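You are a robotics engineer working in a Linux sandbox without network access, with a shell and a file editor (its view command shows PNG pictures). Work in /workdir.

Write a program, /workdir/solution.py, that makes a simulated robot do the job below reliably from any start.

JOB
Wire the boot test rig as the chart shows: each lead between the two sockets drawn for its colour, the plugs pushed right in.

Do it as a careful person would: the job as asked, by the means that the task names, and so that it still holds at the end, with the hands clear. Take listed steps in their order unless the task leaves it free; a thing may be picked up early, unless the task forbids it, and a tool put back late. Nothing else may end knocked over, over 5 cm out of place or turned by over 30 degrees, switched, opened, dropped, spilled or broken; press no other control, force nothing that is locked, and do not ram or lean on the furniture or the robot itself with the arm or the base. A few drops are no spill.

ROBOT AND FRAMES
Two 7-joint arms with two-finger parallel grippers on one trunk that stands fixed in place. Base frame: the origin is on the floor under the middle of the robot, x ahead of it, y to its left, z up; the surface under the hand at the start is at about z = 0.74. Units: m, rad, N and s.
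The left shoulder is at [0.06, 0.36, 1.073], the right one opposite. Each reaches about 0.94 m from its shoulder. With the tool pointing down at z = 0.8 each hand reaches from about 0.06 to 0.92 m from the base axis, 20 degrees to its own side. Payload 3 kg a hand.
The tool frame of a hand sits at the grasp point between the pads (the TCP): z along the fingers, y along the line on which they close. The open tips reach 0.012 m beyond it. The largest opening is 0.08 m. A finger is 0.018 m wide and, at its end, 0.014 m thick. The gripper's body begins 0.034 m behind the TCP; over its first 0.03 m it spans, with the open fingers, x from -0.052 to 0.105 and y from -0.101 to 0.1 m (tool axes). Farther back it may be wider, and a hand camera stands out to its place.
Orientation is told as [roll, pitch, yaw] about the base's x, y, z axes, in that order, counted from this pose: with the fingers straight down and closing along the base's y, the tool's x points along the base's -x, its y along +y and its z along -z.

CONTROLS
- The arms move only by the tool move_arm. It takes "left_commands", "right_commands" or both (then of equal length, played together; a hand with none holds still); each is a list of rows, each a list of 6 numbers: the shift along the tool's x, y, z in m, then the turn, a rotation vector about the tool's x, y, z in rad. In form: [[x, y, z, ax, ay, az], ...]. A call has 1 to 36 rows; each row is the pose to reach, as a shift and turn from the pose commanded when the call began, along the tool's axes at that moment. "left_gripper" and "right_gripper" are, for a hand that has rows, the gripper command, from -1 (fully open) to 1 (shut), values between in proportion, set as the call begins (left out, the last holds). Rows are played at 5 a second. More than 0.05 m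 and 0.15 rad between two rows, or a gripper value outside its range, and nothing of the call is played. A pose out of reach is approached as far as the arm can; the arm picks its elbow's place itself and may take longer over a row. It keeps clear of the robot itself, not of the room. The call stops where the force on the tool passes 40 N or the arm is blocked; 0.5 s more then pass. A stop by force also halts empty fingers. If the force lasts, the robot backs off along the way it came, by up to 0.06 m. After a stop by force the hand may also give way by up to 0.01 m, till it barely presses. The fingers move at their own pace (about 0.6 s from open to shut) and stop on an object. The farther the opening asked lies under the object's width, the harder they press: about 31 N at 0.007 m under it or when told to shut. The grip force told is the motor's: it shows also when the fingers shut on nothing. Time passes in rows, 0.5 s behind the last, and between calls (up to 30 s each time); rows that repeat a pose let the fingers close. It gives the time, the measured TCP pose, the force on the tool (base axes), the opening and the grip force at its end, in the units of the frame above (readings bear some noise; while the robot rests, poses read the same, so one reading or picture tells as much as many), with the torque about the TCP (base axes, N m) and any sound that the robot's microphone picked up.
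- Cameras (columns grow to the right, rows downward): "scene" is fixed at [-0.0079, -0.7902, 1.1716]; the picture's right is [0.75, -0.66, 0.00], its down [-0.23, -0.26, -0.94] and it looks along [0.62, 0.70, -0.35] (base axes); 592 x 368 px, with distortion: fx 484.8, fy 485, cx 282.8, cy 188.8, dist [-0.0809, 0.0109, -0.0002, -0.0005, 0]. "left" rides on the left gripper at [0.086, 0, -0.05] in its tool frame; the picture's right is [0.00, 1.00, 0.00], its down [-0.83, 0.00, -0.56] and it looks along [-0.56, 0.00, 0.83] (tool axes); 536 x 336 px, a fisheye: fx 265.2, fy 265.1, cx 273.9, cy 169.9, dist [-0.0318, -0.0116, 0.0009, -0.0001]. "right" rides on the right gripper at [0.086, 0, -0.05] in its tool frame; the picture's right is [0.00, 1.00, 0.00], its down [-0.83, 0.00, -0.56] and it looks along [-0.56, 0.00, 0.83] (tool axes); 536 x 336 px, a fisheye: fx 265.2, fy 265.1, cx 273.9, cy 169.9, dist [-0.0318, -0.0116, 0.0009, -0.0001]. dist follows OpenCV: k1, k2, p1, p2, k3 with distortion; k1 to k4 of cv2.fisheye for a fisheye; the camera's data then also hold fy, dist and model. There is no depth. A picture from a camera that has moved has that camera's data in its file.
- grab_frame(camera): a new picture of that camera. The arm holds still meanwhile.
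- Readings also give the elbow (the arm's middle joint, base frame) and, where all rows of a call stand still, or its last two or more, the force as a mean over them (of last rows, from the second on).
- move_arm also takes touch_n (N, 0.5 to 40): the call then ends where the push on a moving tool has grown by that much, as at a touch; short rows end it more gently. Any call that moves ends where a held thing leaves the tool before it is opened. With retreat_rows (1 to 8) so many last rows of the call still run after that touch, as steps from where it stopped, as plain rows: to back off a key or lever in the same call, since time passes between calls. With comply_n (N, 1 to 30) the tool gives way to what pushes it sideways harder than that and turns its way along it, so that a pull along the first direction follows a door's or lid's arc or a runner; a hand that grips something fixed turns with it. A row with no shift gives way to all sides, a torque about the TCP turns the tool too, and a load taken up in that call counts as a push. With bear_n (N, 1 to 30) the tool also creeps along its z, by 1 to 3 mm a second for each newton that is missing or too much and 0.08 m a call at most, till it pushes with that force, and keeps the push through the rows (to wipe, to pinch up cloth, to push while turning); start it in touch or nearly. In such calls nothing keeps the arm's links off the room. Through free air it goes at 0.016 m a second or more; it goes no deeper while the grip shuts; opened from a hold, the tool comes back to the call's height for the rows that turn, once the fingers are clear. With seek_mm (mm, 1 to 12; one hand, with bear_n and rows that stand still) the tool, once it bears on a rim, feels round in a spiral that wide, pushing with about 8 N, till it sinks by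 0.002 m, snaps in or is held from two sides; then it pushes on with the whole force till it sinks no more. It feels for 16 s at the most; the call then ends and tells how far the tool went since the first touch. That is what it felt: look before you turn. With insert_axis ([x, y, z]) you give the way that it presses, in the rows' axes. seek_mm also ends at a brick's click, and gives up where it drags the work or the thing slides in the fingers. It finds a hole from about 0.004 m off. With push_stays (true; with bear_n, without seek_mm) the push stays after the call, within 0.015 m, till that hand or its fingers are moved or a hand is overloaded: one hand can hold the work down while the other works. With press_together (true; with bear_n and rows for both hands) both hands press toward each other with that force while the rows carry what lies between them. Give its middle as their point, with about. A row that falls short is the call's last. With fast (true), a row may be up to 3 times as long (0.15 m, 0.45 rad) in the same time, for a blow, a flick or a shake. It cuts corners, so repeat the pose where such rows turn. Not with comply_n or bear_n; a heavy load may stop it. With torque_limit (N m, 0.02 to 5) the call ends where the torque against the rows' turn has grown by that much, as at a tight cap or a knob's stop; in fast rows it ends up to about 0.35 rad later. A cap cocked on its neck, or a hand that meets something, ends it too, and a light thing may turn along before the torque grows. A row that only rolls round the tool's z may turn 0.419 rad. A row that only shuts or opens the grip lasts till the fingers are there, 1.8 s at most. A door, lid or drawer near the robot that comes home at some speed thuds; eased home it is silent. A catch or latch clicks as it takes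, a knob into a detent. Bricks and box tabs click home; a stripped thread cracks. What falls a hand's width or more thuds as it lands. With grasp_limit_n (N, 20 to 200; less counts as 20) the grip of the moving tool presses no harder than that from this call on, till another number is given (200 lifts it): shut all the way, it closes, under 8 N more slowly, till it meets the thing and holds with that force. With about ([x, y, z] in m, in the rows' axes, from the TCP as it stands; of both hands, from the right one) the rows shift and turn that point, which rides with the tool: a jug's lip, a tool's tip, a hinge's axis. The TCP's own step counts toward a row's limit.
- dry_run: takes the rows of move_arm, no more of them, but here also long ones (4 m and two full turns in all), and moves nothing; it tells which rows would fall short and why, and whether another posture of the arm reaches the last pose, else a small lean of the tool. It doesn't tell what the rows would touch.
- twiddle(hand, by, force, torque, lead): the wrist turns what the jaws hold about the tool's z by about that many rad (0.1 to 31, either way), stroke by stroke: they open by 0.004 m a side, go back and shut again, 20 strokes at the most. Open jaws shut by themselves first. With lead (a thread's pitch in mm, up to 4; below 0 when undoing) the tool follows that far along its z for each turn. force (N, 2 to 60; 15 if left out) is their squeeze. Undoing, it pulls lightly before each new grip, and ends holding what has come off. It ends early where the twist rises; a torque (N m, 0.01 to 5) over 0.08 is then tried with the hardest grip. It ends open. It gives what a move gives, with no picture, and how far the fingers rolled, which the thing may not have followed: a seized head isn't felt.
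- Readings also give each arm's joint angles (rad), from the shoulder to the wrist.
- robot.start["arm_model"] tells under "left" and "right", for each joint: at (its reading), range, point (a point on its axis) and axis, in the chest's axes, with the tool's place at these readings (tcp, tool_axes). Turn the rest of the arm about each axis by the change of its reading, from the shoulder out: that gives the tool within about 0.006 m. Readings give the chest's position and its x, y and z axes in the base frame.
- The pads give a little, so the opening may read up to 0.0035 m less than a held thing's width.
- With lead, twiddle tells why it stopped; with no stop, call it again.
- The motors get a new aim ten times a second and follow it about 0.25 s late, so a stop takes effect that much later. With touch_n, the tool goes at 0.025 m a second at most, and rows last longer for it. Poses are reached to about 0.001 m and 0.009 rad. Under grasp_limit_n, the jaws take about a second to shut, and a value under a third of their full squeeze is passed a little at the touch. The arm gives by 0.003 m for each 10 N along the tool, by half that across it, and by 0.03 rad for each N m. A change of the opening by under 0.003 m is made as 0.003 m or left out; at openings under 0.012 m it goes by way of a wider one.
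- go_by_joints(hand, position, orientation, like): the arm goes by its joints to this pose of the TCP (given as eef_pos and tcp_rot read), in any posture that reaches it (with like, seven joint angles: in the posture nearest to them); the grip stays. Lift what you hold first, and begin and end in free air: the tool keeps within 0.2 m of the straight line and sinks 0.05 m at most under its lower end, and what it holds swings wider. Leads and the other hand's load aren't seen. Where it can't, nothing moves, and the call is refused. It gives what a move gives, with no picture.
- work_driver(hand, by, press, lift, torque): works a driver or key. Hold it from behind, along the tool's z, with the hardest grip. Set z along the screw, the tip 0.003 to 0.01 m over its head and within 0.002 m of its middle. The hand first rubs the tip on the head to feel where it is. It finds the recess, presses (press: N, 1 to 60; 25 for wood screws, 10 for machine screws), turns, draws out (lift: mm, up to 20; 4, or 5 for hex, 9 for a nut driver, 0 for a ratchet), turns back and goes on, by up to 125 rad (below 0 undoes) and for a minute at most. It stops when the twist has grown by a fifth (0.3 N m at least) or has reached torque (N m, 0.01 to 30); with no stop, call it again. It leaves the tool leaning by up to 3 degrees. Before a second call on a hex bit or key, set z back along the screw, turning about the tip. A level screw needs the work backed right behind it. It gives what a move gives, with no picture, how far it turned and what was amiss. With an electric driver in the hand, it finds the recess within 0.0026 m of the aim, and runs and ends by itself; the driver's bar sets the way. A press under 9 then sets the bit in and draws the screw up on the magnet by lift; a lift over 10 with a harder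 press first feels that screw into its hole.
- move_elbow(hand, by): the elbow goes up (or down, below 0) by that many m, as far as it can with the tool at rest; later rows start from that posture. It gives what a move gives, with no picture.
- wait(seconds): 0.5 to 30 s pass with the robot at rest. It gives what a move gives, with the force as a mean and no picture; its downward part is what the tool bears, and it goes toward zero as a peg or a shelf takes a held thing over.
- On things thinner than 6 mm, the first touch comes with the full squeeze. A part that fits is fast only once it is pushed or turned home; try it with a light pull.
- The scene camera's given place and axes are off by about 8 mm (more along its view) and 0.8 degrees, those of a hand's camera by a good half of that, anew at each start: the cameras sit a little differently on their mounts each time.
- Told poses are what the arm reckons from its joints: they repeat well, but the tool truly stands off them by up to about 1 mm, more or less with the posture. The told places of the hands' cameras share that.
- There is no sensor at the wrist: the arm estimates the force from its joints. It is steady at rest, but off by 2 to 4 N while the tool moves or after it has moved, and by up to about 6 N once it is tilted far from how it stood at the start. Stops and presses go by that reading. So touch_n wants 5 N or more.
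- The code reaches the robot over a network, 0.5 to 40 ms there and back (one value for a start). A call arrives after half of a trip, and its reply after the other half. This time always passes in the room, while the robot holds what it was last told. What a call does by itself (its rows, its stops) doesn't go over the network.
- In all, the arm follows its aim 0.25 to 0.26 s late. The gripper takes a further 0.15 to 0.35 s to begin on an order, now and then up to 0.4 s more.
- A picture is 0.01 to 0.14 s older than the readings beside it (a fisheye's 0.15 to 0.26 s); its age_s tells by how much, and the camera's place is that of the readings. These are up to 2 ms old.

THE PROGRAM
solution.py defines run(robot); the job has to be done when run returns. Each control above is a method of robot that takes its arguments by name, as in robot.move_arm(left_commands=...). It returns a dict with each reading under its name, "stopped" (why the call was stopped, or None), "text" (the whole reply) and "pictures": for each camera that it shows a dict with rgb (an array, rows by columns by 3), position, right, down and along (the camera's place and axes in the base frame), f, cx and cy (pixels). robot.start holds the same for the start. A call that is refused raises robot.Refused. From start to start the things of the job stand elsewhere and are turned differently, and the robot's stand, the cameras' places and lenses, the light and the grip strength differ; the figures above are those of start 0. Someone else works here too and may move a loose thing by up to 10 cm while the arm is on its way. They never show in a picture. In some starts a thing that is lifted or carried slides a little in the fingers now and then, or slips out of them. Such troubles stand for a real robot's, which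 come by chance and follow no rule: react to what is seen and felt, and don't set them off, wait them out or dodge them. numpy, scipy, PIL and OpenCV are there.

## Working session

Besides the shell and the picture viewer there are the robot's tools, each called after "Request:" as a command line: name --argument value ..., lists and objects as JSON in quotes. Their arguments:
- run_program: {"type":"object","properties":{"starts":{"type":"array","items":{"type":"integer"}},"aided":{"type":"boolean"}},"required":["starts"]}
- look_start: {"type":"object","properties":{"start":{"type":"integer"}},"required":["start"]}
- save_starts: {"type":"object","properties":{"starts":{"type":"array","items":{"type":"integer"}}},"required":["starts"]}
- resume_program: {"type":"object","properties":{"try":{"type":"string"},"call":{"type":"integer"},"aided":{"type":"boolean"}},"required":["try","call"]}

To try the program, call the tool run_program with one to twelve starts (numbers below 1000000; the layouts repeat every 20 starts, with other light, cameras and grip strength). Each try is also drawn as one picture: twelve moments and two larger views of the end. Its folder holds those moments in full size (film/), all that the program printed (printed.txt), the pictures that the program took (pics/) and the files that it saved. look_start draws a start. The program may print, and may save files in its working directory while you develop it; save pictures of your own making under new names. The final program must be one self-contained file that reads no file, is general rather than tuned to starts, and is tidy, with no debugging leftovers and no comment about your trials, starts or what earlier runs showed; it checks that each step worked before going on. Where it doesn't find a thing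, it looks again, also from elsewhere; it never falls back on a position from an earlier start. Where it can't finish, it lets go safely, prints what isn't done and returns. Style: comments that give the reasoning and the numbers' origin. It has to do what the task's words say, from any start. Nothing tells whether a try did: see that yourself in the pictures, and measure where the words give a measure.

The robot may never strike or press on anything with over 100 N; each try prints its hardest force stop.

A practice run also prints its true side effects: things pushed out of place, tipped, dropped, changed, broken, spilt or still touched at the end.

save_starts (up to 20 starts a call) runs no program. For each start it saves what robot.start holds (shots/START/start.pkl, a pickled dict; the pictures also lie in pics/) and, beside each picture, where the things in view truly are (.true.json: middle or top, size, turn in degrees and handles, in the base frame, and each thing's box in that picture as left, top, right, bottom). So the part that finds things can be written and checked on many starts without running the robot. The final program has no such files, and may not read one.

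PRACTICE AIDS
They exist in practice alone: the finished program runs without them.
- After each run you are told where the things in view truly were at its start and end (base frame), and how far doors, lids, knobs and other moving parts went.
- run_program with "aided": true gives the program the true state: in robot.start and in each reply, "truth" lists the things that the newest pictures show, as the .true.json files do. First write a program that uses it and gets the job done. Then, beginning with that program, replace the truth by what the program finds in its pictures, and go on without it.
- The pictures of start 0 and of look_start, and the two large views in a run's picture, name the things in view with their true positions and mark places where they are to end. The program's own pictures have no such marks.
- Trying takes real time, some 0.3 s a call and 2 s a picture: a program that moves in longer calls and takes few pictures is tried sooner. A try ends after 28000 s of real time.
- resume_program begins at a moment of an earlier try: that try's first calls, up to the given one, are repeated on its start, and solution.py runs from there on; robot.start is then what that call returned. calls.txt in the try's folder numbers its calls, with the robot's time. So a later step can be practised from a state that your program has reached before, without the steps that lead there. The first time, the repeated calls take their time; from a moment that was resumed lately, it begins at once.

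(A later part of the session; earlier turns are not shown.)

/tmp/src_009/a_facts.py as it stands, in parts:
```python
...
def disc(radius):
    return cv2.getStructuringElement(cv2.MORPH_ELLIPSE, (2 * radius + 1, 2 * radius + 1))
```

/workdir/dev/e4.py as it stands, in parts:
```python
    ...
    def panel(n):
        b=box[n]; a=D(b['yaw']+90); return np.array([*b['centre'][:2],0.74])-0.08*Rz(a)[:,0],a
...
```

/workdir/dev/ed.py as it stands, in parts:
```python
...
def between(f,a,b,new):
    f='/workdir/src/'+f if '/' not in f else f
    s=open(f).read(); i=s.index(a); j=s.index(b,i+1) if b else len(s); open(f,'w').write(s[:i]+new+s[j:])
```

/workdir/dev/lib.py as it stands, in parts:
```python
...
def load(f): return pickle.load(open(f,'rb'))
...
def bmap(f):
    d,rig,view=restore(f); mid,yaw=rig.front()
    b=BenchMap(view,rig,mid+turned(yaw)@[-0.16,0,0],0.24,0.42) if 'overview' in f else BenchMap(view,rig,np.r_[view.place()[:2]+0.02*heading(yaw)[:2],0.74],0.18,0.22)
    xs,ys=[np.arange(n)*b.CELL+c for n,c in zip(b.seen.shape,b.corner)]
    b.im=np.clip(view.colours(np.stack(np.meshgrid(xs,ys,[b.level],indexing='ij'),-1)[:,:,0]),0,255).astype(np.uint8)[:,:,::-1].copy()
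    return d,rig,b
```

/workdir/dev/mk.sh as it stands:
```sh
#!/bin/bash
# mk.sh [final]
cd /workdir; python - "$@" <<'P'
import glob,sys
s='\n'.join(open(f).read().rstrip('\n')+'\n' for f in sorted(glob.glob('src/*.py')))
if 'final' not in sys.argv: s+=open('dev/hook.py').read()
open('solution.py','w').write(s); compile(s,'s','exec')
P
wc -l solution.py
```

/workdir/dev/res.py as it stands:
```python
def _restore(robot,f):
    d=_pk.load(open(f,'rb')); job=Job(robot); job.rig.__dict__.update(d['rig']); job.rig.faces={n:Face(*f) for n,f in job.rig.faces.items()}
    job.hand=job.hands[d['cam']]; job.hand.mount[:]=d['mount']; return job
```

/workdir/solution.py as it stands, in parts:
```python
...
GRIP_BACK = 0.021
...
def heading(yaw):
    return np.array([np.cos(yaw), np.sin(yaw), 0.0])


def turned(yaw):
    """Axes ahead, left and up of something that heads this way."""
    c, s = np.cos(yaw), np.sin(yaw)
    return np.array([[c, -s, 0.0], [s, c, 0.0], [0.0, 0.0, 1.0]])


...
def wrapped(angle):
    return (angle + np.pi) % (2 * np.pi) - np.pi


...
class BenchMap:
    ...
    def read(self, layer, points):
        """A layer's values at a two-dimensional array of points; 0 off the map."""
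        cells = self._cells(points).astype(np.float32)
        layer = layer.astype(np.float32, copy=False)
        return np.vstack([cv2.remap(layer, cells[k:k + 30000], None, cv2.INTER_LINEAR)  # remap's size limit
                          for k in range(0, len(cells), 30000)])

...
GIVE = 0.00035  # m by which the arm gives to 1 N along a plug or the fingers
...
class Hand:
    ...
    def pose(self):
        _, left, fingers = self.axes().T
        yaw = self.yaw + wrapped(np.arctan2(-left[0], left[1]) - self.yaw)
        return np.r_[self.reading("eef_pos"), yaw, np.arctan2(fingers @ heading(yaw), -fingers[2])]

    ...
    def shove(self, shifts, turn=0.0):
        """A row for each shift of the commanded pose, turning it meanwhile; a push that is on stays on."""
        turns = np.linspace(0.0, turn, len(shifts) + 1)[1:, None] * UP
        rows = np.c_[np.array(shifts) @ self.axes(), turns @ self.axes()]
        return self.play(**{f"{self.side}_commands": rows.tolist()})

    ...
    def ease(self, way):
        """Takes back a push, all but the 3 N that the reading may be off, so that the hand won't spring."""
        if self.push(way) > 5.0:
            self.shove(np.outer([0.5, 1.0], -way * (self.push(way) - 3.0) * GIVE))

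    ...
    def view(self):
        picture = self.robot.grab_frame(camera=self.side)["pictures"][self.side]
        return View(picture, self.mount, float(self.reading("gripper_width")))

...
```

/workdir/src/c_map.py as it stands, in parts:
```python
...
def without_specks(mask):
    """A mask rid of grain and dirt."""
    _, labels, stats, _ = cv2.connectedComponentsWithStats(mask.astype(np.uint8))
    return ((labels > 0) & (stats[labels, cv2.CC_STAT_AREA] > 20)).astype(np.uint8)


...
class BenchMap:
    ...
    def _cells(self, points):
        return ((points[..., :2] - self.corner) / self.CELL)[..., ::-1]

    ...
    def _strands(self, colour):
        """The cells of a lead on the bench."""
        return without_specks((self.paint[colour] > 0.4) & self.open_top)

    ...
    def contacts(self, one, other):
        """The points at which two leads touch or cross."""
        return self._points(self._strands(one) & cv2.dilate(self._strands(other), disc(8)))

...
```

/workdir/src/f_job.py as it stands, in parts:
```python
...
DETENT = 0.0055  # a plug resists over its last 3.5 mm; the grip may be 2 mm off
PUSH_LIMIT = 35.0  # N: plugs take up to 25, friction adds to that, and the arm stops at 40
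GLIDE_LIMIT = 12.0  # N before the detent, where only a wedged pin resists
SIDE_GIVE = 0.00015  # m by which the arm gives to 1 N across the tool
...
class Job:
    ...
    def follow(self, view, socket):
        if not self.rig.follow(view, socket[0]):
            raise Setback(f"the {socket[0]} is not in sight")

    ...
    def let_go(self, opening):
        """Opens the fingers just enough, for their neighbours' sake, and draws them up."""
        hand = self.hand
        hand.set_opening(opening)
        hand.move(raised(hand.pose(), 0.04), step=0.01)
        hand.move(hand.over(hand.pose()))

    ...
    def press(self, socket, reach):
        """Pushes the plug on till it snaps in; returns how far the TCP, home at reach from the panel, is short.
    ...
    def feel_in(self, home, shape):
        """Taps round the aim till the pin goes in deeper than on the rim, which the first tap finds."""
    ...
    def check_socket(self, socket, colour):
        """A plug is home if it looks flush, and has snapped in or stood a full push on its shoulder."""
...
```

```bash
cd /workdir && cat src/b_rig.py; cat dev/ed.py dev/lib.py dev/brief.sh; cat /tmp/t.py
```

```text
# ----------------------------------------------------------------------------
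# Pictures, and where the instruments stand.
# ----------------------------------------------------------------------------

class View:
    """A picture of a hand camera. mount is that camera's shift and turn from its told pose."""

    def __init__(self, picture, mount, opening):
        self.lens = picture
        self.rgb = picture["rgb"].astype(np.float32)
        self.mount = mount
        self.told_place = np.array(picture["position"], float)
        self.told_axes = np.array([picture[k] for k in ("right", "down", "along")], float)
        self.opening = opening
        self.mask = self.mask_for = None

    def place(self):
        return self.told_place + self.mount[:3] @ self.told_axes

    def local(self, points, mount):
        told = (points - self.told_place) @ self.told_axes.T
        return (told - mount[:3]) @ Rotation.from_rotvec(mount[3:]).as_matrix()

    def pixels(self, points, mount=None):
        """The cv2.fisheye model."""
        local = self.local(points, self.mount if mount is None else mount)
        radius = np.hypot(local[..., 0], local[..., 1]) + 1e-12
        angle = np.arctan2(radius, local[..., 2])
        bent = angle * np.polyval([*self.lens["dist"][3::-1], 1.0], angle ** 2)
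        focal = np.array([self.lens["f"], self.lens["fy"]])
        return local[..., :2] * (bent / radius)[..., None] * focal + [self.lens["cx"], self.lens["cy"]]

    def colours(self, grid):
        """The picture resampled at a two-dimensional grid of points."""
        return cv2.remap(self.rgb, self.pixels(grid).astype(np.float32), None, cv2.INTER_LINEAR)

    def print_at(self, grid, cell):
        """Dark on light detail up to 4 mm thick, rid of shadows; 0 where the grid is out of sight."""
        shade = cv2.GaussianBlur(np.log(self.colours(grid).min(2) + 8.0), (0, 0), 0.7)
        return np.tanh(4 * (shade - cv2.GaussianBlur(shade, (0, 0), 0.004 / cell))) * self.sees(grid)

    def sees(self, points):
        """Which of a two-dimensional grid of points are in the picture, and not behind the gripper."""
        clear = cv2.remap(self.clear_part(), self.pixels(points).astype(np.float32), None, cv2.INTER_NEAREST)
        local = self.local(points, self.mount)
        return (clear > 0) & (local[..., 1] < 0.75 * local[..., 2])  # the gripper's body begins at 0.9

    def clear_part(self):
        """The picture's lit circle, whose radius is half its width, less the fingers."""
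        if self.mask_for != tuple(self.mount):
            self.mask_for = tuple(self.mount)
            mask = np.zeros(self.rgb.shape[:2], np.uint8)
            cv2.circle(mask, (int(self.lens["cx"]), int(self.lens["cy"])), int(0.49 * mask.shape[1]), 1, -1)
            for finger in finger_points(self.opening):
                pixels = self.pixels(self.told_place + (finger - CAMERA) @ CAMERA_AXES.T @ self.told_axes)
                cv2.fillConvexPoly(mask, cv2.convexHull(pixels.astype(np.int32)), 0)
            self.mask = cv2.erode(mask, disc(5), borderValue=0)
        return self.mask


def mark_outside(mark, right, up):
    """The distance outside a mark's outline (below zero inside), from its middle's offsets."""
    if mark.round:
        return np.hypot(right, up) - mark.width / 2
    return np.maximum(abs(right) - mark.width / 2, abs(up) - mark.height / 2)


def peak_offset(before, peak, after):
    """Where the parabola through three samples has its top."""
    return (before - after) / (2 * (before - 2 * peak + after) - 1e-9)


def panel_points(pose, table_z, right, up, out=0.0):
    """Points on or before a panel; pose is its middle's x and y and the heading into it."""
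    right, up, out = np.broadcast_arrays(right, up, out)
    return np.stack([-out, -right, up], -1) @ turned(pose[2]).T + [pose[0], pose[1], table_z]


# The print of a panel, in cells of two sizes.
Face = namedtuple("Face", "clearness coarse fine")
COARSE, FINE = 0.002, 0.001


def face_grid(name, pose, table_z, cell, spare=0.0):
    """Points that cover a panel, and so much beside it."""
    case = CASES[name]
    half = int(case.width / 2 / cell) + int(round(spare / cell))
    return panel_points(pose, table_z, *np.meshgrid(np.arange(-half, half + 1) * cell, np.arange(0.004, case.height, cell)))


class Rig:
    """The three instruments, the bench's height, and which sockets hold a plug."""

    def __init__(self):
        self.table_z = TABLE_Z
        self.poses = {}
        self.levels = {}  # the bench's height as last seen at each one: the arm's error changes with its posture
        self.faces = {}
        self.filled = set()

    def point(self, name, right, up, out=0.0):
        return panel_points(self.poses[name], self.levels.get(name, self.table_z), right, up, out)

    def mouth(self, socket):
        """A socket's middle and the heading into it."""
        name, label = socket
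        return self.point(name, CASES[name].marks[label].right, SOCKET_HEIGHT), self.poses[name][2]

    def front(self):
        """The middle of the row on the bench, and its mean heading."""
        x, y, yaw = np.mean(list(self.poses.values()), axis=0)
        return np.array([x, y, self.table_z]), yaw

    def nearest_heading(self, point):
        return min(self.poses.values(), key=lambda pose: np.linalg.norm(pose[:2] - point[:2]))[2]

    def search(self, view, name):
        """Slides a painted model of an instrument over the bench; says whether it fits anywhere."""
        case, cell, pad = CASES[name], 0.003, 50
        # Rows of samples across the panel, and one across the lid 4 cm behind it.
        levels = [(up, 0.0) for up in (0.026, SOCKET_HEIGHT, 0.046, 0.063, 0.073) if up < case.height - 0.004]
        levels.append((case.height, -0.04))
        rights = np.arange(-case.width / 2 + 0.005, case.width / 2 - 0.004, 0.005)
        model = np.tile(LIGHT, (len(levels), len(rights), 1))
        for row, (up, _) in zip(model, levels):
            for mark in case.marks.values():
                inside = ramp(mark_outside(mark, rights - mark.right, up - mark.up), 0.003, -0.003)
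                row += inside[:, None] * (np.array(mark.paint) - LIGHT)
        model[-1] = case.paint
        model -= model.mean()
        model = (model / np.linalg.norm(model)).astype(np.float32)

        camera = view.place()
        xs = camera[0] + np.arange(0.08 - pad * cell, 0.50 + pad * cell, cell)
        ys = camera[1] + np.arange(-0.45 - pad * cell, 0.45 + pad * cell, cell)
        plane = np.stack(np.meshgrid(xs, ys, [self.table_z], indexing="ij"), -1)[:, :, 0]
        layers = [view.colours(plane + up * UP) for up, _ in levels]
        sums = [np.dstack([layer.sum(2), (layer ** 2).sum(2)]) for layer in layers]
        rows, columns = len(xs) - 2 * pad, len(ys) - 2 * pad
        best, pose = 0.0, None
        for yaw in np.radians(np.arange(-36, 37, 4)):
            match = np.zeros((rows, columns), np.float32)
            moments = np.zeros((rows, columns, 2), np.float32)
            for layer, total, paints, (_, out) in zip(layers, sums, model, levels):
                shifts = np.rint(panel_points((0, 0, yaw), 0, rights, 0, out) / cell).astype(int) + pad
                for (i, j, _), paint in zip(shifts, paints):
                    match += cv2.transform(layer[i:i + rows, j:j + columns], paint[None])
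                    moments += total[i:i + rows, j:j + columns]
            spread = moments[..., 1] - moments[..., 0] ** 2 / model.size
            score = match / np.sqrt(spread + 25 * model.size)  # 5 grey levels of grain
            i, j = np.unravel_index(score.argmax(), score.shape)
            if score[i, j] > best:
                best, pose = score[i, j], np.array([xs[i + pad], ys[j + pad], yaw])
        if best > 0.7:
            self.poses[name] = pose
        return best > 0.7

    def sight_mark(self, view, name, mark, reach):
        """The pixel of a mark's middle, looked for within reach of its expected place, or None."""
        cell = 0.0005
        middle = self.point(name, mark.right, mark.up)
        ray = middle - view.place()
        distance = np.linalg.norm(ray)
        # Too small or too foreshortened marks are not measured.
        if distance > 0.5 or ray @ heading(self.poses[name][2]) < 0.35 * distance:
            return None
        spare = int(reach / cell)
        half = [int((size / 2 + 0.0025) / cell) + spare for size in (mark.width, mark.height)]
        right, up = np.meshgrid(*[np.arange(-n, n + 1) * cell for n in half])
        grid = self.point(name, mark.right + right, mark.up + up)
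        if not view.sees(grid[spare:-spare:4, spare:-spare:4]).all():
            return None
        # Every mark is dark in at least one colour channel, the panel in none.
        template = ramp(mark_outside(mark, right, up), -0.0006, 0.0006)[spare:-spare, spare:-spare]
        score = cv2.matchTemplate(view.colours(grid).min(2), template, cv2.TM_CCOEFF_NORMED)
        i, j = np.unravel_index(score.argmax(), score.shape)
        if score[i, j] < 0.75 or min(i, j) == 0 or max(i, j) == 2 * spare:
            return None
        right = (j - spare + peak_offset(*score[i, j - 1:j + 2])) * cell
        up = (i - spare + peak_offset(*score[i - 1:i + 2, j])) * cell
        return view.pixels(self.point(name, mark.right + right, mark.up + up))

    def sight_panel(self, view, name, reach):
        """Rows of (right, up, pixel column, pixel row) for the marks in sight."""
        sighted = [(mark, self.sight_mark(view, name, mark, reach)) for mark in CASES[name].marks.values()]
        return np.array([(m.right, m.up, *pixel) for m, pixel in sighted if pixel is not None]).reshape(-1, 4)

    def calibrate(self, views, mount):
        """Fits one camera's mount, the instruments and the bench's height to pictures from many sides.

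        The told mount is some 5 mm off, more than a socket forgives. Returns the median miss in px.
        """
        names = list(self.poses)
        for reach in (0.014, 0.006, 0.003):
            seen = [(view, k, self.sight_panel(view, name, reach)) for view in views for k, name in enumerate(names)]
            seen = [entry for entry in seen if len(entry[2])]
            if sum(len(marks) for _, _, marks in seen) < 12:
                return np.inf
            start = np.r_[mount, self.table_z, np.ravel([self.poses[name] for name in names])]
            expected = np.r_[np.zeros(6), TABLE_Z, start[7:]]
            spread = np.r_[[0.005] * 3, [0.01] * 3, 0.001, [0.02, 0.02, 0.1] * len(names)]

            def misses(x):
                pixels = [view.pixels(panel_points(x[7 + 3 * k:], x[6], marks[:, 0], marks[:, 1]), x[:6]) - marks[:, 2:]
                          for view, k, marks in seen]
                return np.r_[np.concatenate(pixels).ravel(), 0.5 * (x - expected) / spread]

            fit = least_squares(misses, start, loss="cauchy", f_scale=3.0 if reach > 0.01 else 0.7, x_scale=spread)
            mount[:], self.table_z = fit.x[:6], fit.x[6]
            self.poses.update(zip(names, fit.x[7:].reshape(-1, 3)))
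        return np.median(abs(fit.fun[:-len(start)]))

    def learn_faces(self, views):
        """Keeps the clearest picture of each panel: its print stays in view when plugs hide the sockets."""
        for name, pose in self.poses.items():
            grid = face_grid(name, pose, self.table_z, 0.01)
            for view in views:
                area = cv2.contourArea(cv2.convexHull(view.pixels(grid).reshape(-1, 2).astype(np.float32)))
                clearness = area * view.sees(grid).mean() ** 4
                if name not in self.faces or clearness > self.faces[name].clearness:
                    self.faces[name] = Face(clearness, *[view.print_at(face_grid(name, pose, self.table_z, cell), cell)
                                                         for cell in (COARSE, FINE)])

    def follow(self, view, name):
        """Updates the pose of an instrument, which slides under a push or may be moved; says whether it was seen."""
        for reach, turns in ((0.03, (-5, 0, 5)), (0.12, range(-25, 26, 5))):
            likeness, pose, level = self._fit_face(view, name, self._slide_face(view, name, reach, turns))
            if likeness > 0.45:  # a match gives 0.6 to 0.95, a wrong place up to 0.35
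                self.poses[name], self.levels[name] = pose, level
                return True
        return False

    def _slide_face(self, view, name, reach, turns):
        """The pose within reach at which the panel's print fits best."""
        x, y, yaw = best_pose = self.poses[name]
        best = 0.0
        for way in yaw + np.radians(turns):
            for ahead in np.arange(-reach, reach + COARSE, 1.5 * COARSE):
                pose = np.r_[[x, y] + ahead * heading(way)[:2], way]
                strip = view.print_at(face_grid(name, pose, self.table_z, COARSE, reach), COARSE)
                score = cv2.matchTemplate(strip, self.faces[name].coarse, cv2.TM_CCORR)[0]
                if score.max() > best:
                    right = (score.argmax() - len(score) // 2) * COARSE
                    best, best_pose = score.max(), np.r_[panel_points(pose, 0, right, 0)[:2], way]
        return best_pose

    def _fit_face(self, view, name, pose):
        """Refines a pose and the level under it; returns the correlation too."""
        face = self.faces[name].fine
        # The last step is along the line of sight, where only the print's size changes.
        sight = panel_points(pose, self.table_z, 0.0, SOCKET_HEIGHT) - view.place()
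        steps = np.diag([0.001, 0.001, 0.02, 0.0])
        steps[3, [0, 1, 3]] = 0.004 * sight / np.linalg.norm(sight)
        start = np.r_[pose, self.table_z]

        def unlikeness(change):
            *place, level = start + change @ steps
            seen = view.print_at(face_grid(name, place, level, FINE), FINE)
            likeness = (seen * face).sum() / (np.linalg.norm(seen) * np.linalg.norm(face[seen != 0]) + 1e-9)
            return 0.003 * ((level - self.table_z) / 0.002) ** 2 - likeness * min(1.0, 3 * (seen != 0).mean())

        fit = minimize(unlikeness, np.zeros(4), method="Nelder-Mead",
                       options={"initial_simplex": np.vstack([np.zeros(4), np.eye(4)]), "xatol": 0.03, "fatol": 1e-3})
        found = start + fit.x @ steps
        return -fit.fun, found[:3], found[3]

    def blocks(self):
        """Boxes (instrument, right from, to, out from, to, height) round cases, knobs and fitted plugs."""
        for name, case in CASES.items():
            yield name, -case.width / 2, case.width / 2, -CASE_DEPTH, 0.0, case.height
            if case.knob:
                yield name, case.knob[0] - 0.008, case.knob[0] + 0.008, 0.0, 0.013, case.knob[1] + 0.008
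        for name, label in self.filled:
            right = CASES[name].marks[label].right
            yield name, right - 0.007, right + 0.007, 0.0, 0.038, SOCKET_HEIGHT + 0.005

    def clearance(self, points):
        """The least distance of these points from the blocks."""
        least = np.inf
        for name, right0, right1, out0, out1, height in self.blocks():
            ahead, left, up = ((points - self.point(name, 0.0, 0.0)) @ turned(self.poses[name][2])).T
            gaps = np.maximum([np.maximum(right0 + left, -left - right1),
                               np.maximum(out0 + ahead, -ahead - out1), up - height], 0.0)
            least = min(least, np.sqrt((gaps ** 2).sum(0).min()))
        return least

    def hand_clearance(self, pose, opening):
        return self.clearance(pose[:3] + np.vstack([HAND_POINTS, *finger_points(opening)]) @ tool_axes(*pose[3:]).T)


def box_skin(x0, x1, half_y, z0, z1):
    points = lattice((x0, x1), (-half_y, half_y), (z0, z1), step=0.01)
    return points[np.isclose(points, [x0, -half_y, z1]).any(1) | np.isclose(points, [x1, half_y, z1]).any(1)]


HAND_POINTS = np.vstack([box_skin(*box) for box in HAND_BOXES])

def rep(f,a,b):
    f='/workdir/src/'+f if '/' not in f else f
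    s=open(f).read(); assert s.count(a)==1,(f,s.count(a),a); open(f,'w').write(s.replace(a,b))
def between(f,a,b,new):
    f='/workdir/src/'+f if '/' not in f else f
    s=open(f).read(); i=s.index(a); j=s.index(b,i+1) if b else len(s); open(f,'w').write(s[:i]+new+s[j:])
import sys,glob,time,pickle,os
exec(''.join(open(f).read() for f in sorted(glob.glob('/workdir/src/*.py'))))
def load(f): return pickle.load(open(f,'rb'))
NM={'bench supply':'supply','ammeter':'ammeter','boot dock':'dock'}
def tpose(T): return {NM[t['name']]:np.r_[(np.array(t['centre'])-0.08*heading(np.radians(t['yaw']+90)))[:2],np.radians(t['yaw']+90)] for t in T if t['name'] in NM}
def restore(f):
    d=load(f); rig=Rig(); rig.__dict__.update(d['rig']); rig.faces={n:Face(0,f[0.002],f[0.001]) if isinstance(f,dict) else Face(*f) for n,f in rig.faces.items()}; return d,rig,View(d['pic'],d['mount'],d['last'][d['cam']+'_gripper_width'])
def tool(d):
    h=d['cam']; return np.array(d['last'][h+'_eef_pos']),Rotation.from_euler('xyz',d['last'][h+'_tcp_rot']).as_matrix()@tool_axes(0,0)
def bmap(f):
    d,rig,view=restore(f); mid,yaw=rig.front()
    b=BenchMap(view,rig,mid+turned(yaw)@[-0.16,0,0],0.24,0.42) if 'overview' in f else BenchMap(view,rig,np.r_[view.place()[:2]+0.02*heading(yaw)[:2],0.74],0.18,0.22)
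    xs,ys=[np.arange(n)*b.CELL+c for n,c in zip(b.seen.shape,b.corner)]
    b.im=np.clip(view.colours(np.stack(np.meshgrid(xs,ys,[b.level],indexing='ij'),-1)[:,:,0]),0,255).astype(np.uint8)[:,:,::-1].copy()
    return d,rig,b
#!/bin/bash
# brief.sh dir [from to]
grep -E "^(PRINT|PLUG_IN|RAKE|TOW|FLIP|STOW|FETCH|PUSH_HOME|END|REFUSED|  gap|  felt F)|HEARD|follow.*False|STOP.*(passed|blocked|left the|seek|sank|felt)" $1/log.txt | sed -E 's/p\[.*F\[[^]]*\]//; s/stopped in row//; s/the force on the tool passed its limit at/LIMIT/; s/\(the readings.*//; s/ err [^>]*>/>/; s/PRINT Trying again:/!/; s/ \(\(.*\)\)//; s/ 0\.001 / /' | awk '/^  gap/{split($0,a,"-> "); v=a[2]+0; if(a[2]!~/^None/ && v<0.002)next} /HEARD snap/{printf " +snap@%s",$2; next} {printf "\n%s",substr($0,1,100)} END{print ""}' | sed -n "${2:-1},${3:-50}p"
exec(open('/workdir/dev/lib.py').read())
for s in (3,6,7,9,10,11,14,16,17):
    o,l,r=[bmap(glob.glob(f'/workdir/runs/012_start{s}/s00{k}*.pkl')[0])[2] for k in(5,6,7)]
    print(s,'y/b',len(o.contacts('yellow','black')),o.lies_on('yellow','black'),'close',l.lies_on('yellow','black'),l.lies_on('black','yellow'),'| w/r',len(o.contacts('white','red')),o.lies_on('white','red'),'close',r.lies_on('white','red'),r.lies_on('red','white'))
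ims=[]
for s,col in((4,'red'),(6,'yellow'),(7,'black'),(7,'yellow')):
    L=open(f'/workdir/runs/009_start{s}/log.txt').read().split('\n'); i=next(k for k,l in enumerate(L) if f'no loose {col}' in l)
    f=[l.split()[-1] for l in L[:i] if 'PIC' in l and 'overview' in l][-1]; d,rig,b=bmap(f'/workdir/runs/009_start{s}/{f}.pkl')
    so=max(CHART[col],key=lambda s:s in rig.filled); t=time.time(); E=b.cable_ends(col); print(s,f,so,time.time()-t)
    for e in E:
        for q in e.cable: cv2.circle(b.im,tuple(np.rint(b._cells(q)).astype(int)),1,(0,255,0),-1)
        cv2.circle(b.im,tuple(np.rint(b._cells(e.middle)).astype(int)),6,(255,0,255),1)
        for p in islice(pinches(b,e,0.25,0.001),1): cv2.circle(b.im,tuple(np.rint(b._cells(p[0])).astype(int)),6,(255,255,0),1)
    ims.append(b.im[::-1,::-1][60:420,100:740])
cv2.imwrite('/workdir/v/a.png',np.vstack([np.hstack(ims[:2]),np.hstack(ims[2:])]))
```

```bash
cd /workdir && cat dev/res.py; tail -22 solution.py; cat dev/ps2.py; ls runs | tail -20
```

```text
def _restore(robot,f):
    d=_pk.load(open(f,'rb')); job=Job(robot); job.rig.__dict__.update(d['rig']); job.rig.faces={n:Face(*f) for n,f in job.rig.faces.items()}
    job.hand=job.hands[d['cam']]; job.hand.mount[:]=d['mount']; return job
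_fi=Job.feel_in
def _nfi(j,home,shape):
    log('FEEL_IN',_fmt(home)); h=j.hand; r=_fi(j,home,shape); log('  felt',r,np.round((h.pose()-home)[:3]@turned(home[3])*1000+[shape.pin*1000,0,0],1)); return r
Job.feel_in=_nfi
_oi=Job.__init__
def _ni(s,r): _oi(s,r); _J[0]=s
Job.__init__=_ni
_run=run
def run(robot):
    _R[0]=_P(robot); t0=_tm.process_time()
    try: _run(_R[0])
    except Exception: log(_tb.format_exc()); _bi.print(_tb.format_exc()[-60:])
    log('END sim',_R[0].t,'calls',_R[0].k,'cpu',round(_tm.process_time()-t0))

def _restore(robot,f):
    d=_pk.load(open(f,'rb')); job=Job(robot); job.rig.__dict__.update(d['rig']); job.rig.faces={n:Face(*f) for n,f in job.rig.faces.items()}
    job.hand=job.hands[d['cam']]; job.hand.mount[:]=d['mount']; return job
def _run(robot):
    job=_restore(robot,'/workdir/runs/009_start1/s048_left_insert.pkl'); so=('ammeter','COM')
    job.press(so,GRIP_BACK); job.rig.filled.add(so)
    if job.hand.snapped: job.pushed.add(so)
    job.rig.follow(job.hand.view(),so[0]); job.let_go(0.024); job.check_socket(so,'yellow')
# per insertion: in-hand, taps, entry (depth,left,up), final (left,up), forces
import sys,re,glob,numpy as np
g=lambda l,k:np.array(eval(re.search(k+r'(\[[^]]*\])',l).group(1)))
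for d in sys.argv[1:]:
    L=open(d+'/log.txt').read().split('\n')
    for i,l in enumerate(L):
        if l.startswith('FEEL_IN'):
            h=g(l,' '); c,s=np.cos(h[3]),np.sin(h[3]); R=np.array([[c,-s,0],[s,c,0],[0,0,1]])
            col=[x for x in L[:i] if x.startswith('INSERT')][-1].split()[-1]; ih=([x for x in L[i-6:i] if 'inhand' in x] or [' '*9])[-1][9:]
            j=next((k for k in range(i,len(L)) if L[k].startswith('  felt')),None)
            if j is None: continue
            e=next((k for k in range(j,len(L)) if 'gripper' in L[k]),None)
            if e is None: continue
            F=[-(g(m,' F')@R)[0] for m in L[j:e] if m.startswith('  #') and ' F[' in m]
            print(d.split('t')[-1],col[0],L[e].split()[2],re.sub(r'\s+',' ',ih),'taps',(j-i)//2,re.sub(r'\s+',' ',L[j][7:]).replace('True',''),'end',np.round((g(L[e],' p')-h[:3])@R*1000,1).tolist(),'n',len(F),'max',int(max(F or [0])),'*' if any('snap' in m for m in L[i:e]) else '')
009_start1
009_start3
009_start4
009_start5
009_start6
009_start7
009_start8
010_start0
011_start0
012_start10
012_start11
012_start14
012_start16
012_start17
012_start3
012_start6
012_start7
012_start9
013_start5
014_start1
```

```bash
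cd /workdir && cat > /tmp/e.py <<'E'
exec(open('/workdir/dev/ed.py').read())
between('f_job.py','# Ahead, left and up; wider','SLIDE = ','SWEEP = 0.0012  # more than the 1 mm within which the arm sticks\n')
between('f_job.py','    def press(','    def feel_in(','''    def press(self, socket, reach):
        """Pushes the plug on till it snaps in; returns how far the TCP, home at reach from the panel, is short.

        The arm sags sideways under a push, and that wedges a pin: so each step gives
        way to the side load. A plug that stalls all the same sits aslant in the
        fingers; moving them up and down levers it straight.
        """
        hand, stalls, sweep = self.hand, 0, SWEEP

        def short():
            mouth, yaw = self.rig.mouth(socket)
            return (mouth - hand.pose()[:3]) @ heading(yaw) - reach

        for _ in range(60):
            # Beyond home, either the instrument has slid, or the fingers are sliding toward its panel.
            if hand.snapped or short() < -0.001 and (not self.rig.follow(hand.view(), socket[0]) or short() < 0.0):
                break
            before, yaw = short(), self.rig.mouth(socket)[1]
            push, left, up = hand.push(turned(yaw))
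            ahead = min(0.003, ((PUSH_LIMIT if before < DETENT else GLIDE_LIMIT) - push) * GIVE)
            # An instrument turns as it slides; the hand turns with it about the socket.
            turn = wrapped(yaw - hand.pose()[3])
            turn = np.clip(turn, -0.04, 0.04) if abs(turn) > 0.02 else 0.0
            if stalls and up * np.sign(sweep) > 4.0:
                sweep = -sweep
            shift = turned(yaw) @ [ahead, -SIDE_GIVE * left - turn * reach, sweep if stalls else -SIDE_GIVE * up]
            if hand.shove(np.outer([0.5, 1.0], shift), turn):
                break
            stalls = stalls + 1 if (stalls or ahead < 0.001) and short() > before - 0.0005 else 0
            if stalls == 12:
                break
        hand.ease(heading(hand.pose()[3]))
        return short()

''')
E
python /tmp/e.py && dev/mk.sh && cat dev/res.py >> solution.py && cat >> solution.py <<'E'
def _run(robot):
    job=_restore(robot,'/workdir/runs/009_start1/s048_left_insert.pkl'); so=('ammeter','COM')
    job.press(so,GRIP_BACK); job.rig.filled.add(so)
    if job.hand.snapped: job.pushed.add(so)
    job.rig.follow(job.hand.view(),so[0]); job.let_go(0.024); job.check_socket(so,'yellow')
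E
grep -n -A14 "#27[0-9] " runs/009_start1/log.txt | cut -c1-170 | sed -n 1,30p; grep -v PIC runs/014_start1/log.txt | cut -c1-140 | head -40
```

```text
1531 solution.py
417:  #270 501.6 l n9 {'touch_n': 6.0} p[0.5564, 0.0458, 0.7583] r[-0.01, -0.43, 0.38] F[1.8, 0.8, 1.3] w0.0211  STOP 6 (left): touch
418:  #271 503.3 l n4 {'left_gripper': 1.0} p[0.5567, 0.0458, 0.7585] r[-0.01, -0.43, 0.38] F[3.0, 0.7, 2.0] w0.0104  
419:  #272 505.4 l n8  p[0.5559, 0.0457, 0.8745] r[0.01, -0.44, 0.37] F[1.6, 1.2, -2.6] w0.0104  
420-INSERT (ammeter COM) yellow
421:  #273 507.3 l n7  p[0.5959, -0.0401, 0.8756] r[-0.0, -0.44, 0.0] F[0.5, 0.0, -0.2] w0.0104  
422:  #274 PIC s047_left_insert
423-  inhand [-0.4  0.1 -2.9] 94
424-  follow  ammeter -> True 0.80 dz -0.8 err -0.3 0.1 -0.5d
425:  #275 509.8 l n7  p[0.6306, -0.0408, 0.8118] r[-0.0, -0.43, 0.0] F[2.1, -0.2, -0.2] w0.0104  
426:  #276 PIC s048_left_insert
427-  inhand [-0.1 -0.2 -2.1] 94
428-  follow  ammeter -> True 0.78 dz -0.5 err -0.3 0.3 -0.6d
429:  #277 512.2 l n7 {'touch_n': 10.0} p[0.6451, -0.04, 0.782] r[0.0, -0.44, 0.01] F[0.5, 0.8, -0.6] w0.0104  
430-FEEL_IN [0.676, -0.041, 0.782, 0.011, 0.436]
431:  #278 513.3 l n3 {'touch_n': 10.0} p[0.6534, -0.0371, 0.7825] r[-0.0, -0.43, 0.01] F[-0.3, 0.5, -0.6] w0.0104  
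432:  #279 515.9 l n26 {'touch_n': 6.0} p[0.6596, -0.037, 0.7822] r[-0.0, -0.43, 0.01] F[0.1, 0.7, -0.7] w0.0104  STOP 11 (left): touch
433-  #280 517.1 l n3  p[0.656, -0.0403, 0.7821] r[0.0, -0.44, 0.01] F[1.7, 1.5, -0.4] w0.0104  
434-  #281 519.8 l n24 {'touch_n': 6.0} p[0.6648, -0.0406, 0.7819] r[0.0, -0.44, 0.01] F[0.1, 1.1, -1.1] w0.0104  STOP 11 (left): touch
435-  felt True [ 4.5  0.1 -0.3]
436-PRESS 0.0106 0.0709 0.0000
437-  #282 520.7 l n2  p[0.6653, -0.0407, 0.7814] r[0.01, -0.44, 0.01] F[-8.0, 2.3, 0.4] w0.0104  
438-  #283 521.7 l n2  p[0.6658, -0.0413, 0.7815] r[0.01, -0.43, 0.01] F[-18.1, 4.3, 3.8] w0.0104  
439-  #284 522.6 l n2  p[0.6672, -0.0416, 0.7813] r[0.01, -0.42, 0.01] F[-24.5, 5.0, 3.1] w0.0104  
440-  #285 523.5 l n2  p[0.6713, -0.0414, 0.7812] r[0.0, -0.42, 0.01] F[-23.7, 3.8, 3.3] w0.0104  
441-  #286 524.4 l n2  p[0.6759, -0.0416, 0.7812] r[0.01, -0.43, 0.01] F[-20.6, 2.0, 2.1] w0.0106  
442-  #287 525.3 l n2  p[0.6787, -0.0422, 0.7816] r[0.01, -0.44, 0.03] F[-24.2, 2.0, 2.6] w0.0106  
443-  #288 526.2 l n2  p[0.6832, -0.0426, 0.7834] r[0.02, -0.44, 0.04] F[-25.3, 0.2, 7.1] w0.011  
444-  #289 527.2 l n2  p[0.6837, -0.0433, 0.7854] r[0.01, -0.44, 0.02] F[-1.3, -0.8, 0.4] w0.0108  STOP 2 (left): the force on the tool passed its limit at 69 N (the read
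445-  #290 529.3 l n4 {'left_gripper': 0.4} p[0.6836, -0.0433, 0.7855] r[0.01, -0.44, 0.02] F[0.1, -0.6, 0.0] w0.0238  
446-  #291 530.8 l n5  p[0.6836, -0.0432, 0.8245] r[0.0, -0.44, 0.02] F[0.8, 1.1, -0.9] w0.0238  
PRESS (ammeter COM) 0.0210
  #1 520.7 l n2  p[0.665, -0.0405, 0.7817] r[0.0, -0.44, 0.01] F[-5.4, 1.6, 0.3] w0.0104  
  #2 521.7 l n2  p[0.6653, -0.0408, 0.7814] r[0.0, -0.44, 0.01] F[-11.2, 2.7, 2.0] w0.0104  
  #3 524.0 l n9  p[0.6653, -0.0408, 0.7814] r[0.01, -0.43, 0.01] F[-12.4, 3.9, 0.9] w0.0104  
  #4 526.3 l n9  p[0.6654, -0.0407, 0.7815] r[0.0, -0.43, 0.01] F[-11.7, 1.9, 0.3] w0.0104  
  #5 528.6 l n9  p[0.6654, -0.0407, 0.7815] r[0.0, -0.43, 0.01] F[-12.0, 1.9, 0.6] w0.0104  
  #6 530.9 l n9  p[0.6654, -0.0406, 0.7815] r[0.0, -0.43, 0.01] F[-9.8, 0.4, 0.2] w0.0104  
  #7 533.2 l n9  p[0.6655, -0.0407, 0.7816] r[0.0, -0.43, 0.01] F[-11.8, 2.0, 0.8] w0.0104  
  #8 534.2 l n2  p[0.6655, -0.0405, 0.7816] r[0.0, -0.43, 0.0] F[-3.6, -0.9, -1.5] w0.0104  
  press -> 0.0108 
  follow  ammeter -> True 0.75 dz -0.0 err 0.2 0.4 -1.0d
  #10 536.5 l n4 {'left_gripper': 0.4} p[0.6654, -0.0406, 0.7816] r[0.0, -0.43, 0.0] F[0.0, 1.5, -0.1] w0.0243  
  #11 538.0 l n5  p[0.6678, -0.0385, 0.8224] r[0.0, -0.44, 0.01] F[1.7, -0.1, -1.2] w0.0243  
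  #12 539.0 l n2  p[0.6674, -0.0385, 0.8748] r[0.0, -0.43, 0.01] F[0.6, -0.8, 0.2] w0.0243  
  #13 541.1 l n8  p[0.6575, 0.0092, 0.8873] r[0.0, 0.08, 0.02] F[-0.4, 1.2, -1.1] w0.0243  
  follow  ammeter -> True 0.93 dz -1.2 err -0.3 0.8 -0.4d
  gap (ammeter COM) yellow 1 -> 0.0120 true [10.5, 0.0, 3.0]
PUSH_HOME (ammeter COM) yellow 0.0120
  #16 543.2 l n7 {'left_gripper': 0.4} p[0.6401, -0.0414, 0.875] r[0.0, -0.43, 0.01] F[2.4, -0.3, 0.2] w0.0243  
  #17 547.8 l n20 {'touch_n': 10.0} p[0.6412, -0.0411, 0.7803] r[0.0, -0.44, 0.01] F[0.8, -0.3, -0.2] w0.0243  
  #18 549.5 l n4 {'left_gripper': 1.0} p[0.6411, -0.0413, 0.78] r[0.0, -0.44, 0.01] F[1.0, -0.7, -0.7] w0.0025  
PRESS (ammeter COM) 0.0432
  #19 550.4 l n2  p[0.6417, -0.0416, 0.7801] r[0.0, -0.44, 0.01] F[-3.5, -0.1, -0.1] w0.0025  
  #20 551.3 l n2  p[0.6423, -0.0427, 0.7803] r[0.0, -0.44, 0.0] F[-10.3, 1.3, 2.0] w0.0025  
  #21 553.6 l n9  p[0.6427, -0.0428, 0.7802] r[0.0, -0.44, 0.0] F[-10.6, 1.7, 0.6] w0.0025  
  #22 555.9 l n9  p[0.643, -0.0428, 0.7804] r[0.0, -0.44, 0.0] F[-12.1, 0.6, 0.5] w0.0023  
  #23 558.3 l n9  p[0.6431, -0.0427, 0.7805] r[0.0, -0.44, 0.0] F[-10.6, 1.7, 0.0] w0.0021  
  #24 560.6 l n9  p[0.6435, -0.042, 0.7788] r[0.0, -0.44, 0.0] F[-10.4, 0.3, -1.7] w0.0021  
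  #25 562.9 l n9  p[0.6436, -0.0421, 0.7783] r[0.0, -0.44, 0.0] F[-11.9, -0.7, -1.2] w0.0021  
  #26 563.8 l n2  p[0.6429, -0.0418, 0.7788] r[0.0, -0.44, 0.0] F[-5.7, -1.5, -1.8] w0.0019  
  press -> 0.0112 
  #27 566.4 l n4 {'left_gripper': 0.4} p[0.6415, -0.0422, 0.779] r[0.0, -0.44, 0.0] F[1.1, 0.0, -1.3] w0.0239  
  #28 567.9 l n5  p[0.6454, -0.0403, 0.8201] r[-0.0, -0.44, 0.01] F[1.1, -0.5, -1.6] w0.0239  
  #29 568.8 l n2  p[0.6454, -0.0398, 0.874] r[0.0, -0.44, 0.0] F[1.8, 0.3, -0.5] w0.0239  
  #30 570.9 l n8  p[0.6583, 0.0089, 0.8864] r[-0.0, 0.08, 0.0] F[0.0, 0.1, 0.2] w0.0239  
  follow  ammeter -> True 0.93 dz -0.7 err -0.3 0.7 -0.6d
  gap (ammeter COM) yellow 1 -> 0.0120 true [10.5, 1.0, 3.0]
  #32 572.9 l n6  p[0.6591, -0.0914, 0.8861] r[0.0, 0.09, 0.02] F[-0.3, 1.4, -1.8] w0.0239  
  follow  ammeter -> True 0.91 dz -0.7 err -0.2 -0.1 -0.4d
  gap (ammeter COM) yellow -1 -> 0.0115 true [10.5, 1.0, 3.0]
```

Request:
resume_program --try "009_start1" --call 281 --aided true

```text
start 1: the program ran to its end; ended at 540 s after 20 calls; force stops 0; side effects: none; picture: runs/015_start1/film.png
truly, at the start (base frame, m): black lead middle [0.624, 0.205, 0.743]; black test plug middle [0.582, 0.038, 0.746], turned -6.0 degrees; black test plug middle [0.63, 0.033, 0.746], turned -6.0 degrees; red lead middle [0.567, -0.271, 0.743]; red test plug middle [0.533, -0.145, 0.746], turned 4.0 degrees; red test plug middle [0.581, -0.142, 0.746], turned 4.0 degrees; yellow lead middle [0.523, 0.207, 0.743]; yellow test plug middle [0.471, 0.088, 0.746], turned -13.0 degrees; yellow test plug middle [0.518, 0.078, 0.746], turned -13.0 degrees; white lead middle [0.487, -0.246, 0.742]; white data plug middle [0.441, -0.096, 0.744], turned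 27.0 degrees; white data plug middle [0.484, -0.074, 0.744], turned 27.0 degrees; boot dock middle [0.754, -0.209, 0.774], turned -98.0 degrees; bench supply middle [0.754, 0.133, 0.787], turned -91.0 degrees; ammeter middle [0.776, -0.04, 0.782], turned -89.0 degrees
truly, at the end (base frame, m): black lead middle [0.567, -0.05, 0.758]; black test plug middle [0.687, -0.216, 0.774], turned 90.0 degrees; black test plug middle [0.65, 0.119, 0.774], turned 101.0 degrees; red lead middle [0.553, -0.006, 0.755]; red test plug middle [0.663, 0.044, 0.774], turned -78.0 degrees; red test plug middle [0.685, 0.001, 0.774], turned -89.0 degrees; yellow lead middle [0.563, -0.112, 0.759]; yellow test plug middle [0.688, -0.174, 0.774], turned 90.0 degrees; yellow test plug middle [0.685, -0.041, 0.774], turned 91.0 degrees; white lead middle [0.487, -0.246, 0.742]; white data plug middle [0.44, -0.096, 0.744], turned 27.0 degrees; white data plug middle [0.481, -0.076, 0.744], turned 31.0 degrees; ammeter middle [0.777, -0.04, 0.782], turned -89.0 degrees; bench supply middle [0.742, 0.118, 0.787], turned -79.0 degrees; boot dock middle [0.779, -0.218, 0.774], turned -90.0 degrees; wiring chart middle [0.96, -0.066, 0.917], turned -88.0 degrees
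```

```bash
cd /workdir && grep -v PIC runs/015_start1/log.txt | cut -c1-140 | head -24
```

```text
PRESS (ammeter COM) 0.0210
  #1 520.7 l n2  p[0.665, -0.0405, 0.7817] r[0.0, -0.44, 0.01] F[-5.4, 1.6, 0.3] w0.0104  
  #2 521.6 l n2  p[0.6653, -0.0408, 0.7814] r[0.0, -0.44, 0.01] F[-11.2, 2.7, 2.1] w0.0104  
  #3 522.6 l n2  p[0.6653, -0.0408, 0.7814] r[0.0, -0.44, 0.01] F[-10.4, 2.2, 0.0] w0.0104  
  #4 523.5 l n2  p[0.6653, -0.0407, 0.7814] r[0.01, -0.43, 0.0] F[-11.0, 1.3, -1.3] w0.0104  
  #5 524.4 l n2  p[0.666, -0.0409, 0.7822] r[0.01, -0.43, 0.0] F[-11.4, 2.3, -2.1] w0.0104  
  #6 525.3 l n2  p[0.666, -0.0409, 0.7822] r[0.01, -0.43, 0.0] F[-11.2, 1.4, -1.8] w0.0104  
  #7 526.2 l n2  p[0.6661, -0.0408, 0.7824] r[0.01, -0.43, 0.0] F[-11.9, 0.7, -3.2] w0.0104  
  #8 527.1 l n2  p[0.6694, -0.0405, 0.7851] r[0.0, -0.44, 0.0] F[-4.6, -1.6, -1.7] w0.0104  
  #9 528.1 l n2  p[0.6707, -0.0406, 0.7849] r[0.0, -0.44, 0.0] F[-7.3, -0.9, -0.6] w0.0104  
  #10 529.0 l n2  p[0.6716, -0.0406, 0.7852] r[0.0, -0.44, 0.01] F[-11.1, 0.9, 0.7] w0.0104  
  #11 529.9 l n2  p[0.6726, -0.0408, 0.7851] r[0.01, -0.43, 0.0] F[-16.3, 1.7, 2.5] w0.0104  
  #12 530.8 l n2  p[0.6733, -0.0408, 0.7851] r[0.01, -0.43, 0.0] F[-20.4, 2.6, 2.2] w0.0104  
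  #13 531.7 l n2  p[0.6766, -0.041, 0.7854] r[0.01, -0.43, 0.02] F[-21.1, 0.2, 1.3] w0.0104 HEARD snap 
  #14 532.6 l n2  p[0.6766, -0.0407, 0.7857] r[0.0, -0.44, 0.02] F[-3.8, -5.4, -2.2] w0.0104  
  press -> -0.0003 
  follow  ammeter -> True 0.77 dz -0.7 err -0.3 -0.8 -0.1d
  #16 535.1 l n4 {'left_gripper': 0.4} p[0.6765, -0.0408, 0.7857] r[0.0, -0.44, 0.02] F[-0.4, 0.9, 0.6] w0.0243  
  #17 536.6 l n5  p[0.6788, -0.0377, 0.8267] r[-0.0, -0.43, 0.01] F[2.4, 0.6, -1.1] w0.0243  
  #18 537.5 l n2  p[0.6781, -0.0376, 0.8749] r[-0.0, -0.43, 0.01] F[2.6, -0.9, -0.2] w0.0243  
  #19 539.6 l n8  p[0.6579, 0.0085, 0.8872] r[0.0, 0.08, 0.02] F[-1.5, 1.1, -0.1] w0.0243  
  follow  ammeter -> True 0.91 dz -0.8 err -0.7 -0.4 0.4d
  gap (ammeter COM) yellow 1 -> 0.0000 true [0.5, -0.6, 0.0]
END sim 539.6 calls 20 cpu 1
```

```bash
cd /workdir && cat > /tmp/t2.py <<'E'
exec(open('/workdir/dev/lib.py').read())
ims=[]
for s,k,li,da in ((3,6,'yellow','black'),(6,6,'yellow','black'),(7,6,'yellow','black'),(10,6,'yellow','black'),(11,6,'yellow','black'),(14,6,'yellow','black'),(17,6,'yellow','black'),(9,7,'white','red'),(11,7,'white','red'),(16,7,'white','red')):
    b=bmap(glob.glob(f'/workdir/runs/012_start{s}/s00{k}*.pkl')[0])[2]
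    P=without_specks(b.dark & cv2.dilate(b._strands(da), disc(12)))
    count, labels = cv2.connectedComponents(P)
    near = sum(cv2.dilate((labels == label).astype(np.uint8), disc(5)) for label in range(1, count))
    cut=(cv2.dilate(b._strands(li), disc(5)) & (near > 1))>0
    c=np.rint(b._cells(b.contacts(li,da).mean(0))).astype(int) if len(b.contacts(li,da)) else np.array([220,180])
    im2=b.im.copy(); rs=np.random.RandomState(1)
    for l in range(1,count): im2[labels==l]=rs.randint(0,255,3)
    im2[cut]=(255,0,255)
    cr=lambda im:cv2.getRectSubPix(im,(150,150),(float(c[0]),float(c[1])))[::-1,::-1]
    t=cv2.resize(np.vstack([cr(b.im),cr(im2)]),None,fx=2,fy=2,interpolation=cv2.INTER_CUBIC); cv2.putText(t,f'{s} {cut.sum()}',(5,20),0,0.6,(0,255,0),2); ims.append(t)
cv2.imwrite('/workdir/v/a.png',np.vstack([np.hstack(ims[:5]),np.hstack(ims[5:])]))
E
python /tmp/t2.py; grep -h -A3 "^LAY_DOWN" runs/009_start*/log.txt runs/008_start*/log.txt | grep "touch_n': 6" | grep STOP | cut -c1-150; grep -h -A3 "^LAY_DOWN" runs/009_start*/log.txt runs/008_start*/log.txt | grep -c "touch_n': 6"
```

```text
  #248 469.7 l n24 {'touch_n': 6.0} p[0.3991, -0.1717, 0.7608] r[0.0, 0.0, -0.12] F[0.3, -0.6, 3.6] w0.0027  STOP 24 (left): touch
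  #264 508.2 l n24 {'touch_n': 6.0} p[0.4465, -0.0675, 0.7565] r[0.0, -0.0, -0.72] F[0.6, 0.8, 2.5] w0.0029  STOP 24 (left): touch
  #164 308.9 r n24 {'touch_n': 6.0} p[0.5189, 0.0803, 0.7642] r[-0.0, 0.0, -0.01] F[0.9, 1.0, 2.1] w0.003  STOP 24 (right): touch
  #210 421.8 r n24 {'touch_n': 6.0} p[0.4554, 0.032, 0.7633] r[0.0, -0.44, 2.59] F[1.0, -0.3, 1.6] w0.0023  STOP 24 (right): touch
  #496 889.0 r n24 {'touch_n': 6.0} p[0.5868, -0.2157, 0.758] r[0.0, 0.0, 0.1] F[1.7, 0.0, 1.3] w0.0148  STOP 24 (right): touch
  #153 288.9 r n25 {'touch_n': 6.0} p[0.456, -0.0464, 0.7565] r[0.0, -0.0, -0.02] F[1.9, -0.3, 4.3] w0.0029  STOP 25 (right): touch
  #428 595.7 r n25 {'touch_n': 6.0} p[0.4253, -0.3133, 0.7524] r[-0.0, 0.0, -0.2] F[0.8, -1.2, -0.4] w0.0025  STOP 25 (right): the force on the tool p
  #80 160.2 r n25 {'touch_n': 6.0} p[0.5284, 0.0597, 0.7642] r[0.0, 0.0, -0.02] F[0.5, 1.2, 0.1] w0.003  STOP 24 (right): touch
  #192 357.5 l n25 {'touch_n': 6.0} p[0.4861, -0.0502, 0.7608] r[0.0, 0.0, 0.0] F[1.5, -0.5, 0.4] w0.003  STOP 25 (left): touch
  #277 516.9 r n25 {'touch_n': 6.0} p[0.485, 0.2015, 0.7523] r[0.0, -0.01, 0.0] F[2.3, -0.2, 2.8] w0.0029  STOP 25 (right): touch
  #382 705.2 r n25 {'touch_n': 6.0} p[0.5176, -0.2158, 0.7526] r[0.0, 0.01, -0.15] F[-0.1, 0.6, 2.0] w0.0029  STOP 25 (right): touch
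  #314 591.9 r n25 {'touch_n': 6.0} p[0.4271, -0.3097, 0.7528] r[0.0, 0.0, -0.12] F[-1.4, -0.7, -1.4] w0.0023  STOP 25 (right): the force on the tool 
  #226 471.5 l n25 {'touch_n': 6.0} p[0.546, -0.029, 0.7526] r[0.0, -0.0, 0.01] F[0.0, -2.0, 2.9] w0.0034  STOP 25 (left): touch
  #269 553.6 l n25 {'touch_n': 6.0} p[0.602, -0.0377, 0.7562] r[0.0, 0.0, 0.01] F[0.5, -1.4, 2.9] w0.0028  STOP 25 (left): touch
  #613 1046.2 l n25 {'touch_n': 6.0} p[0.5171, 0.1643, 0.7526] r[-0.0, 0.0, 0.04] F[0.2, -0.8, 0.8] w0.0031  STOP 25 (left): the force on the tool pas
57
```

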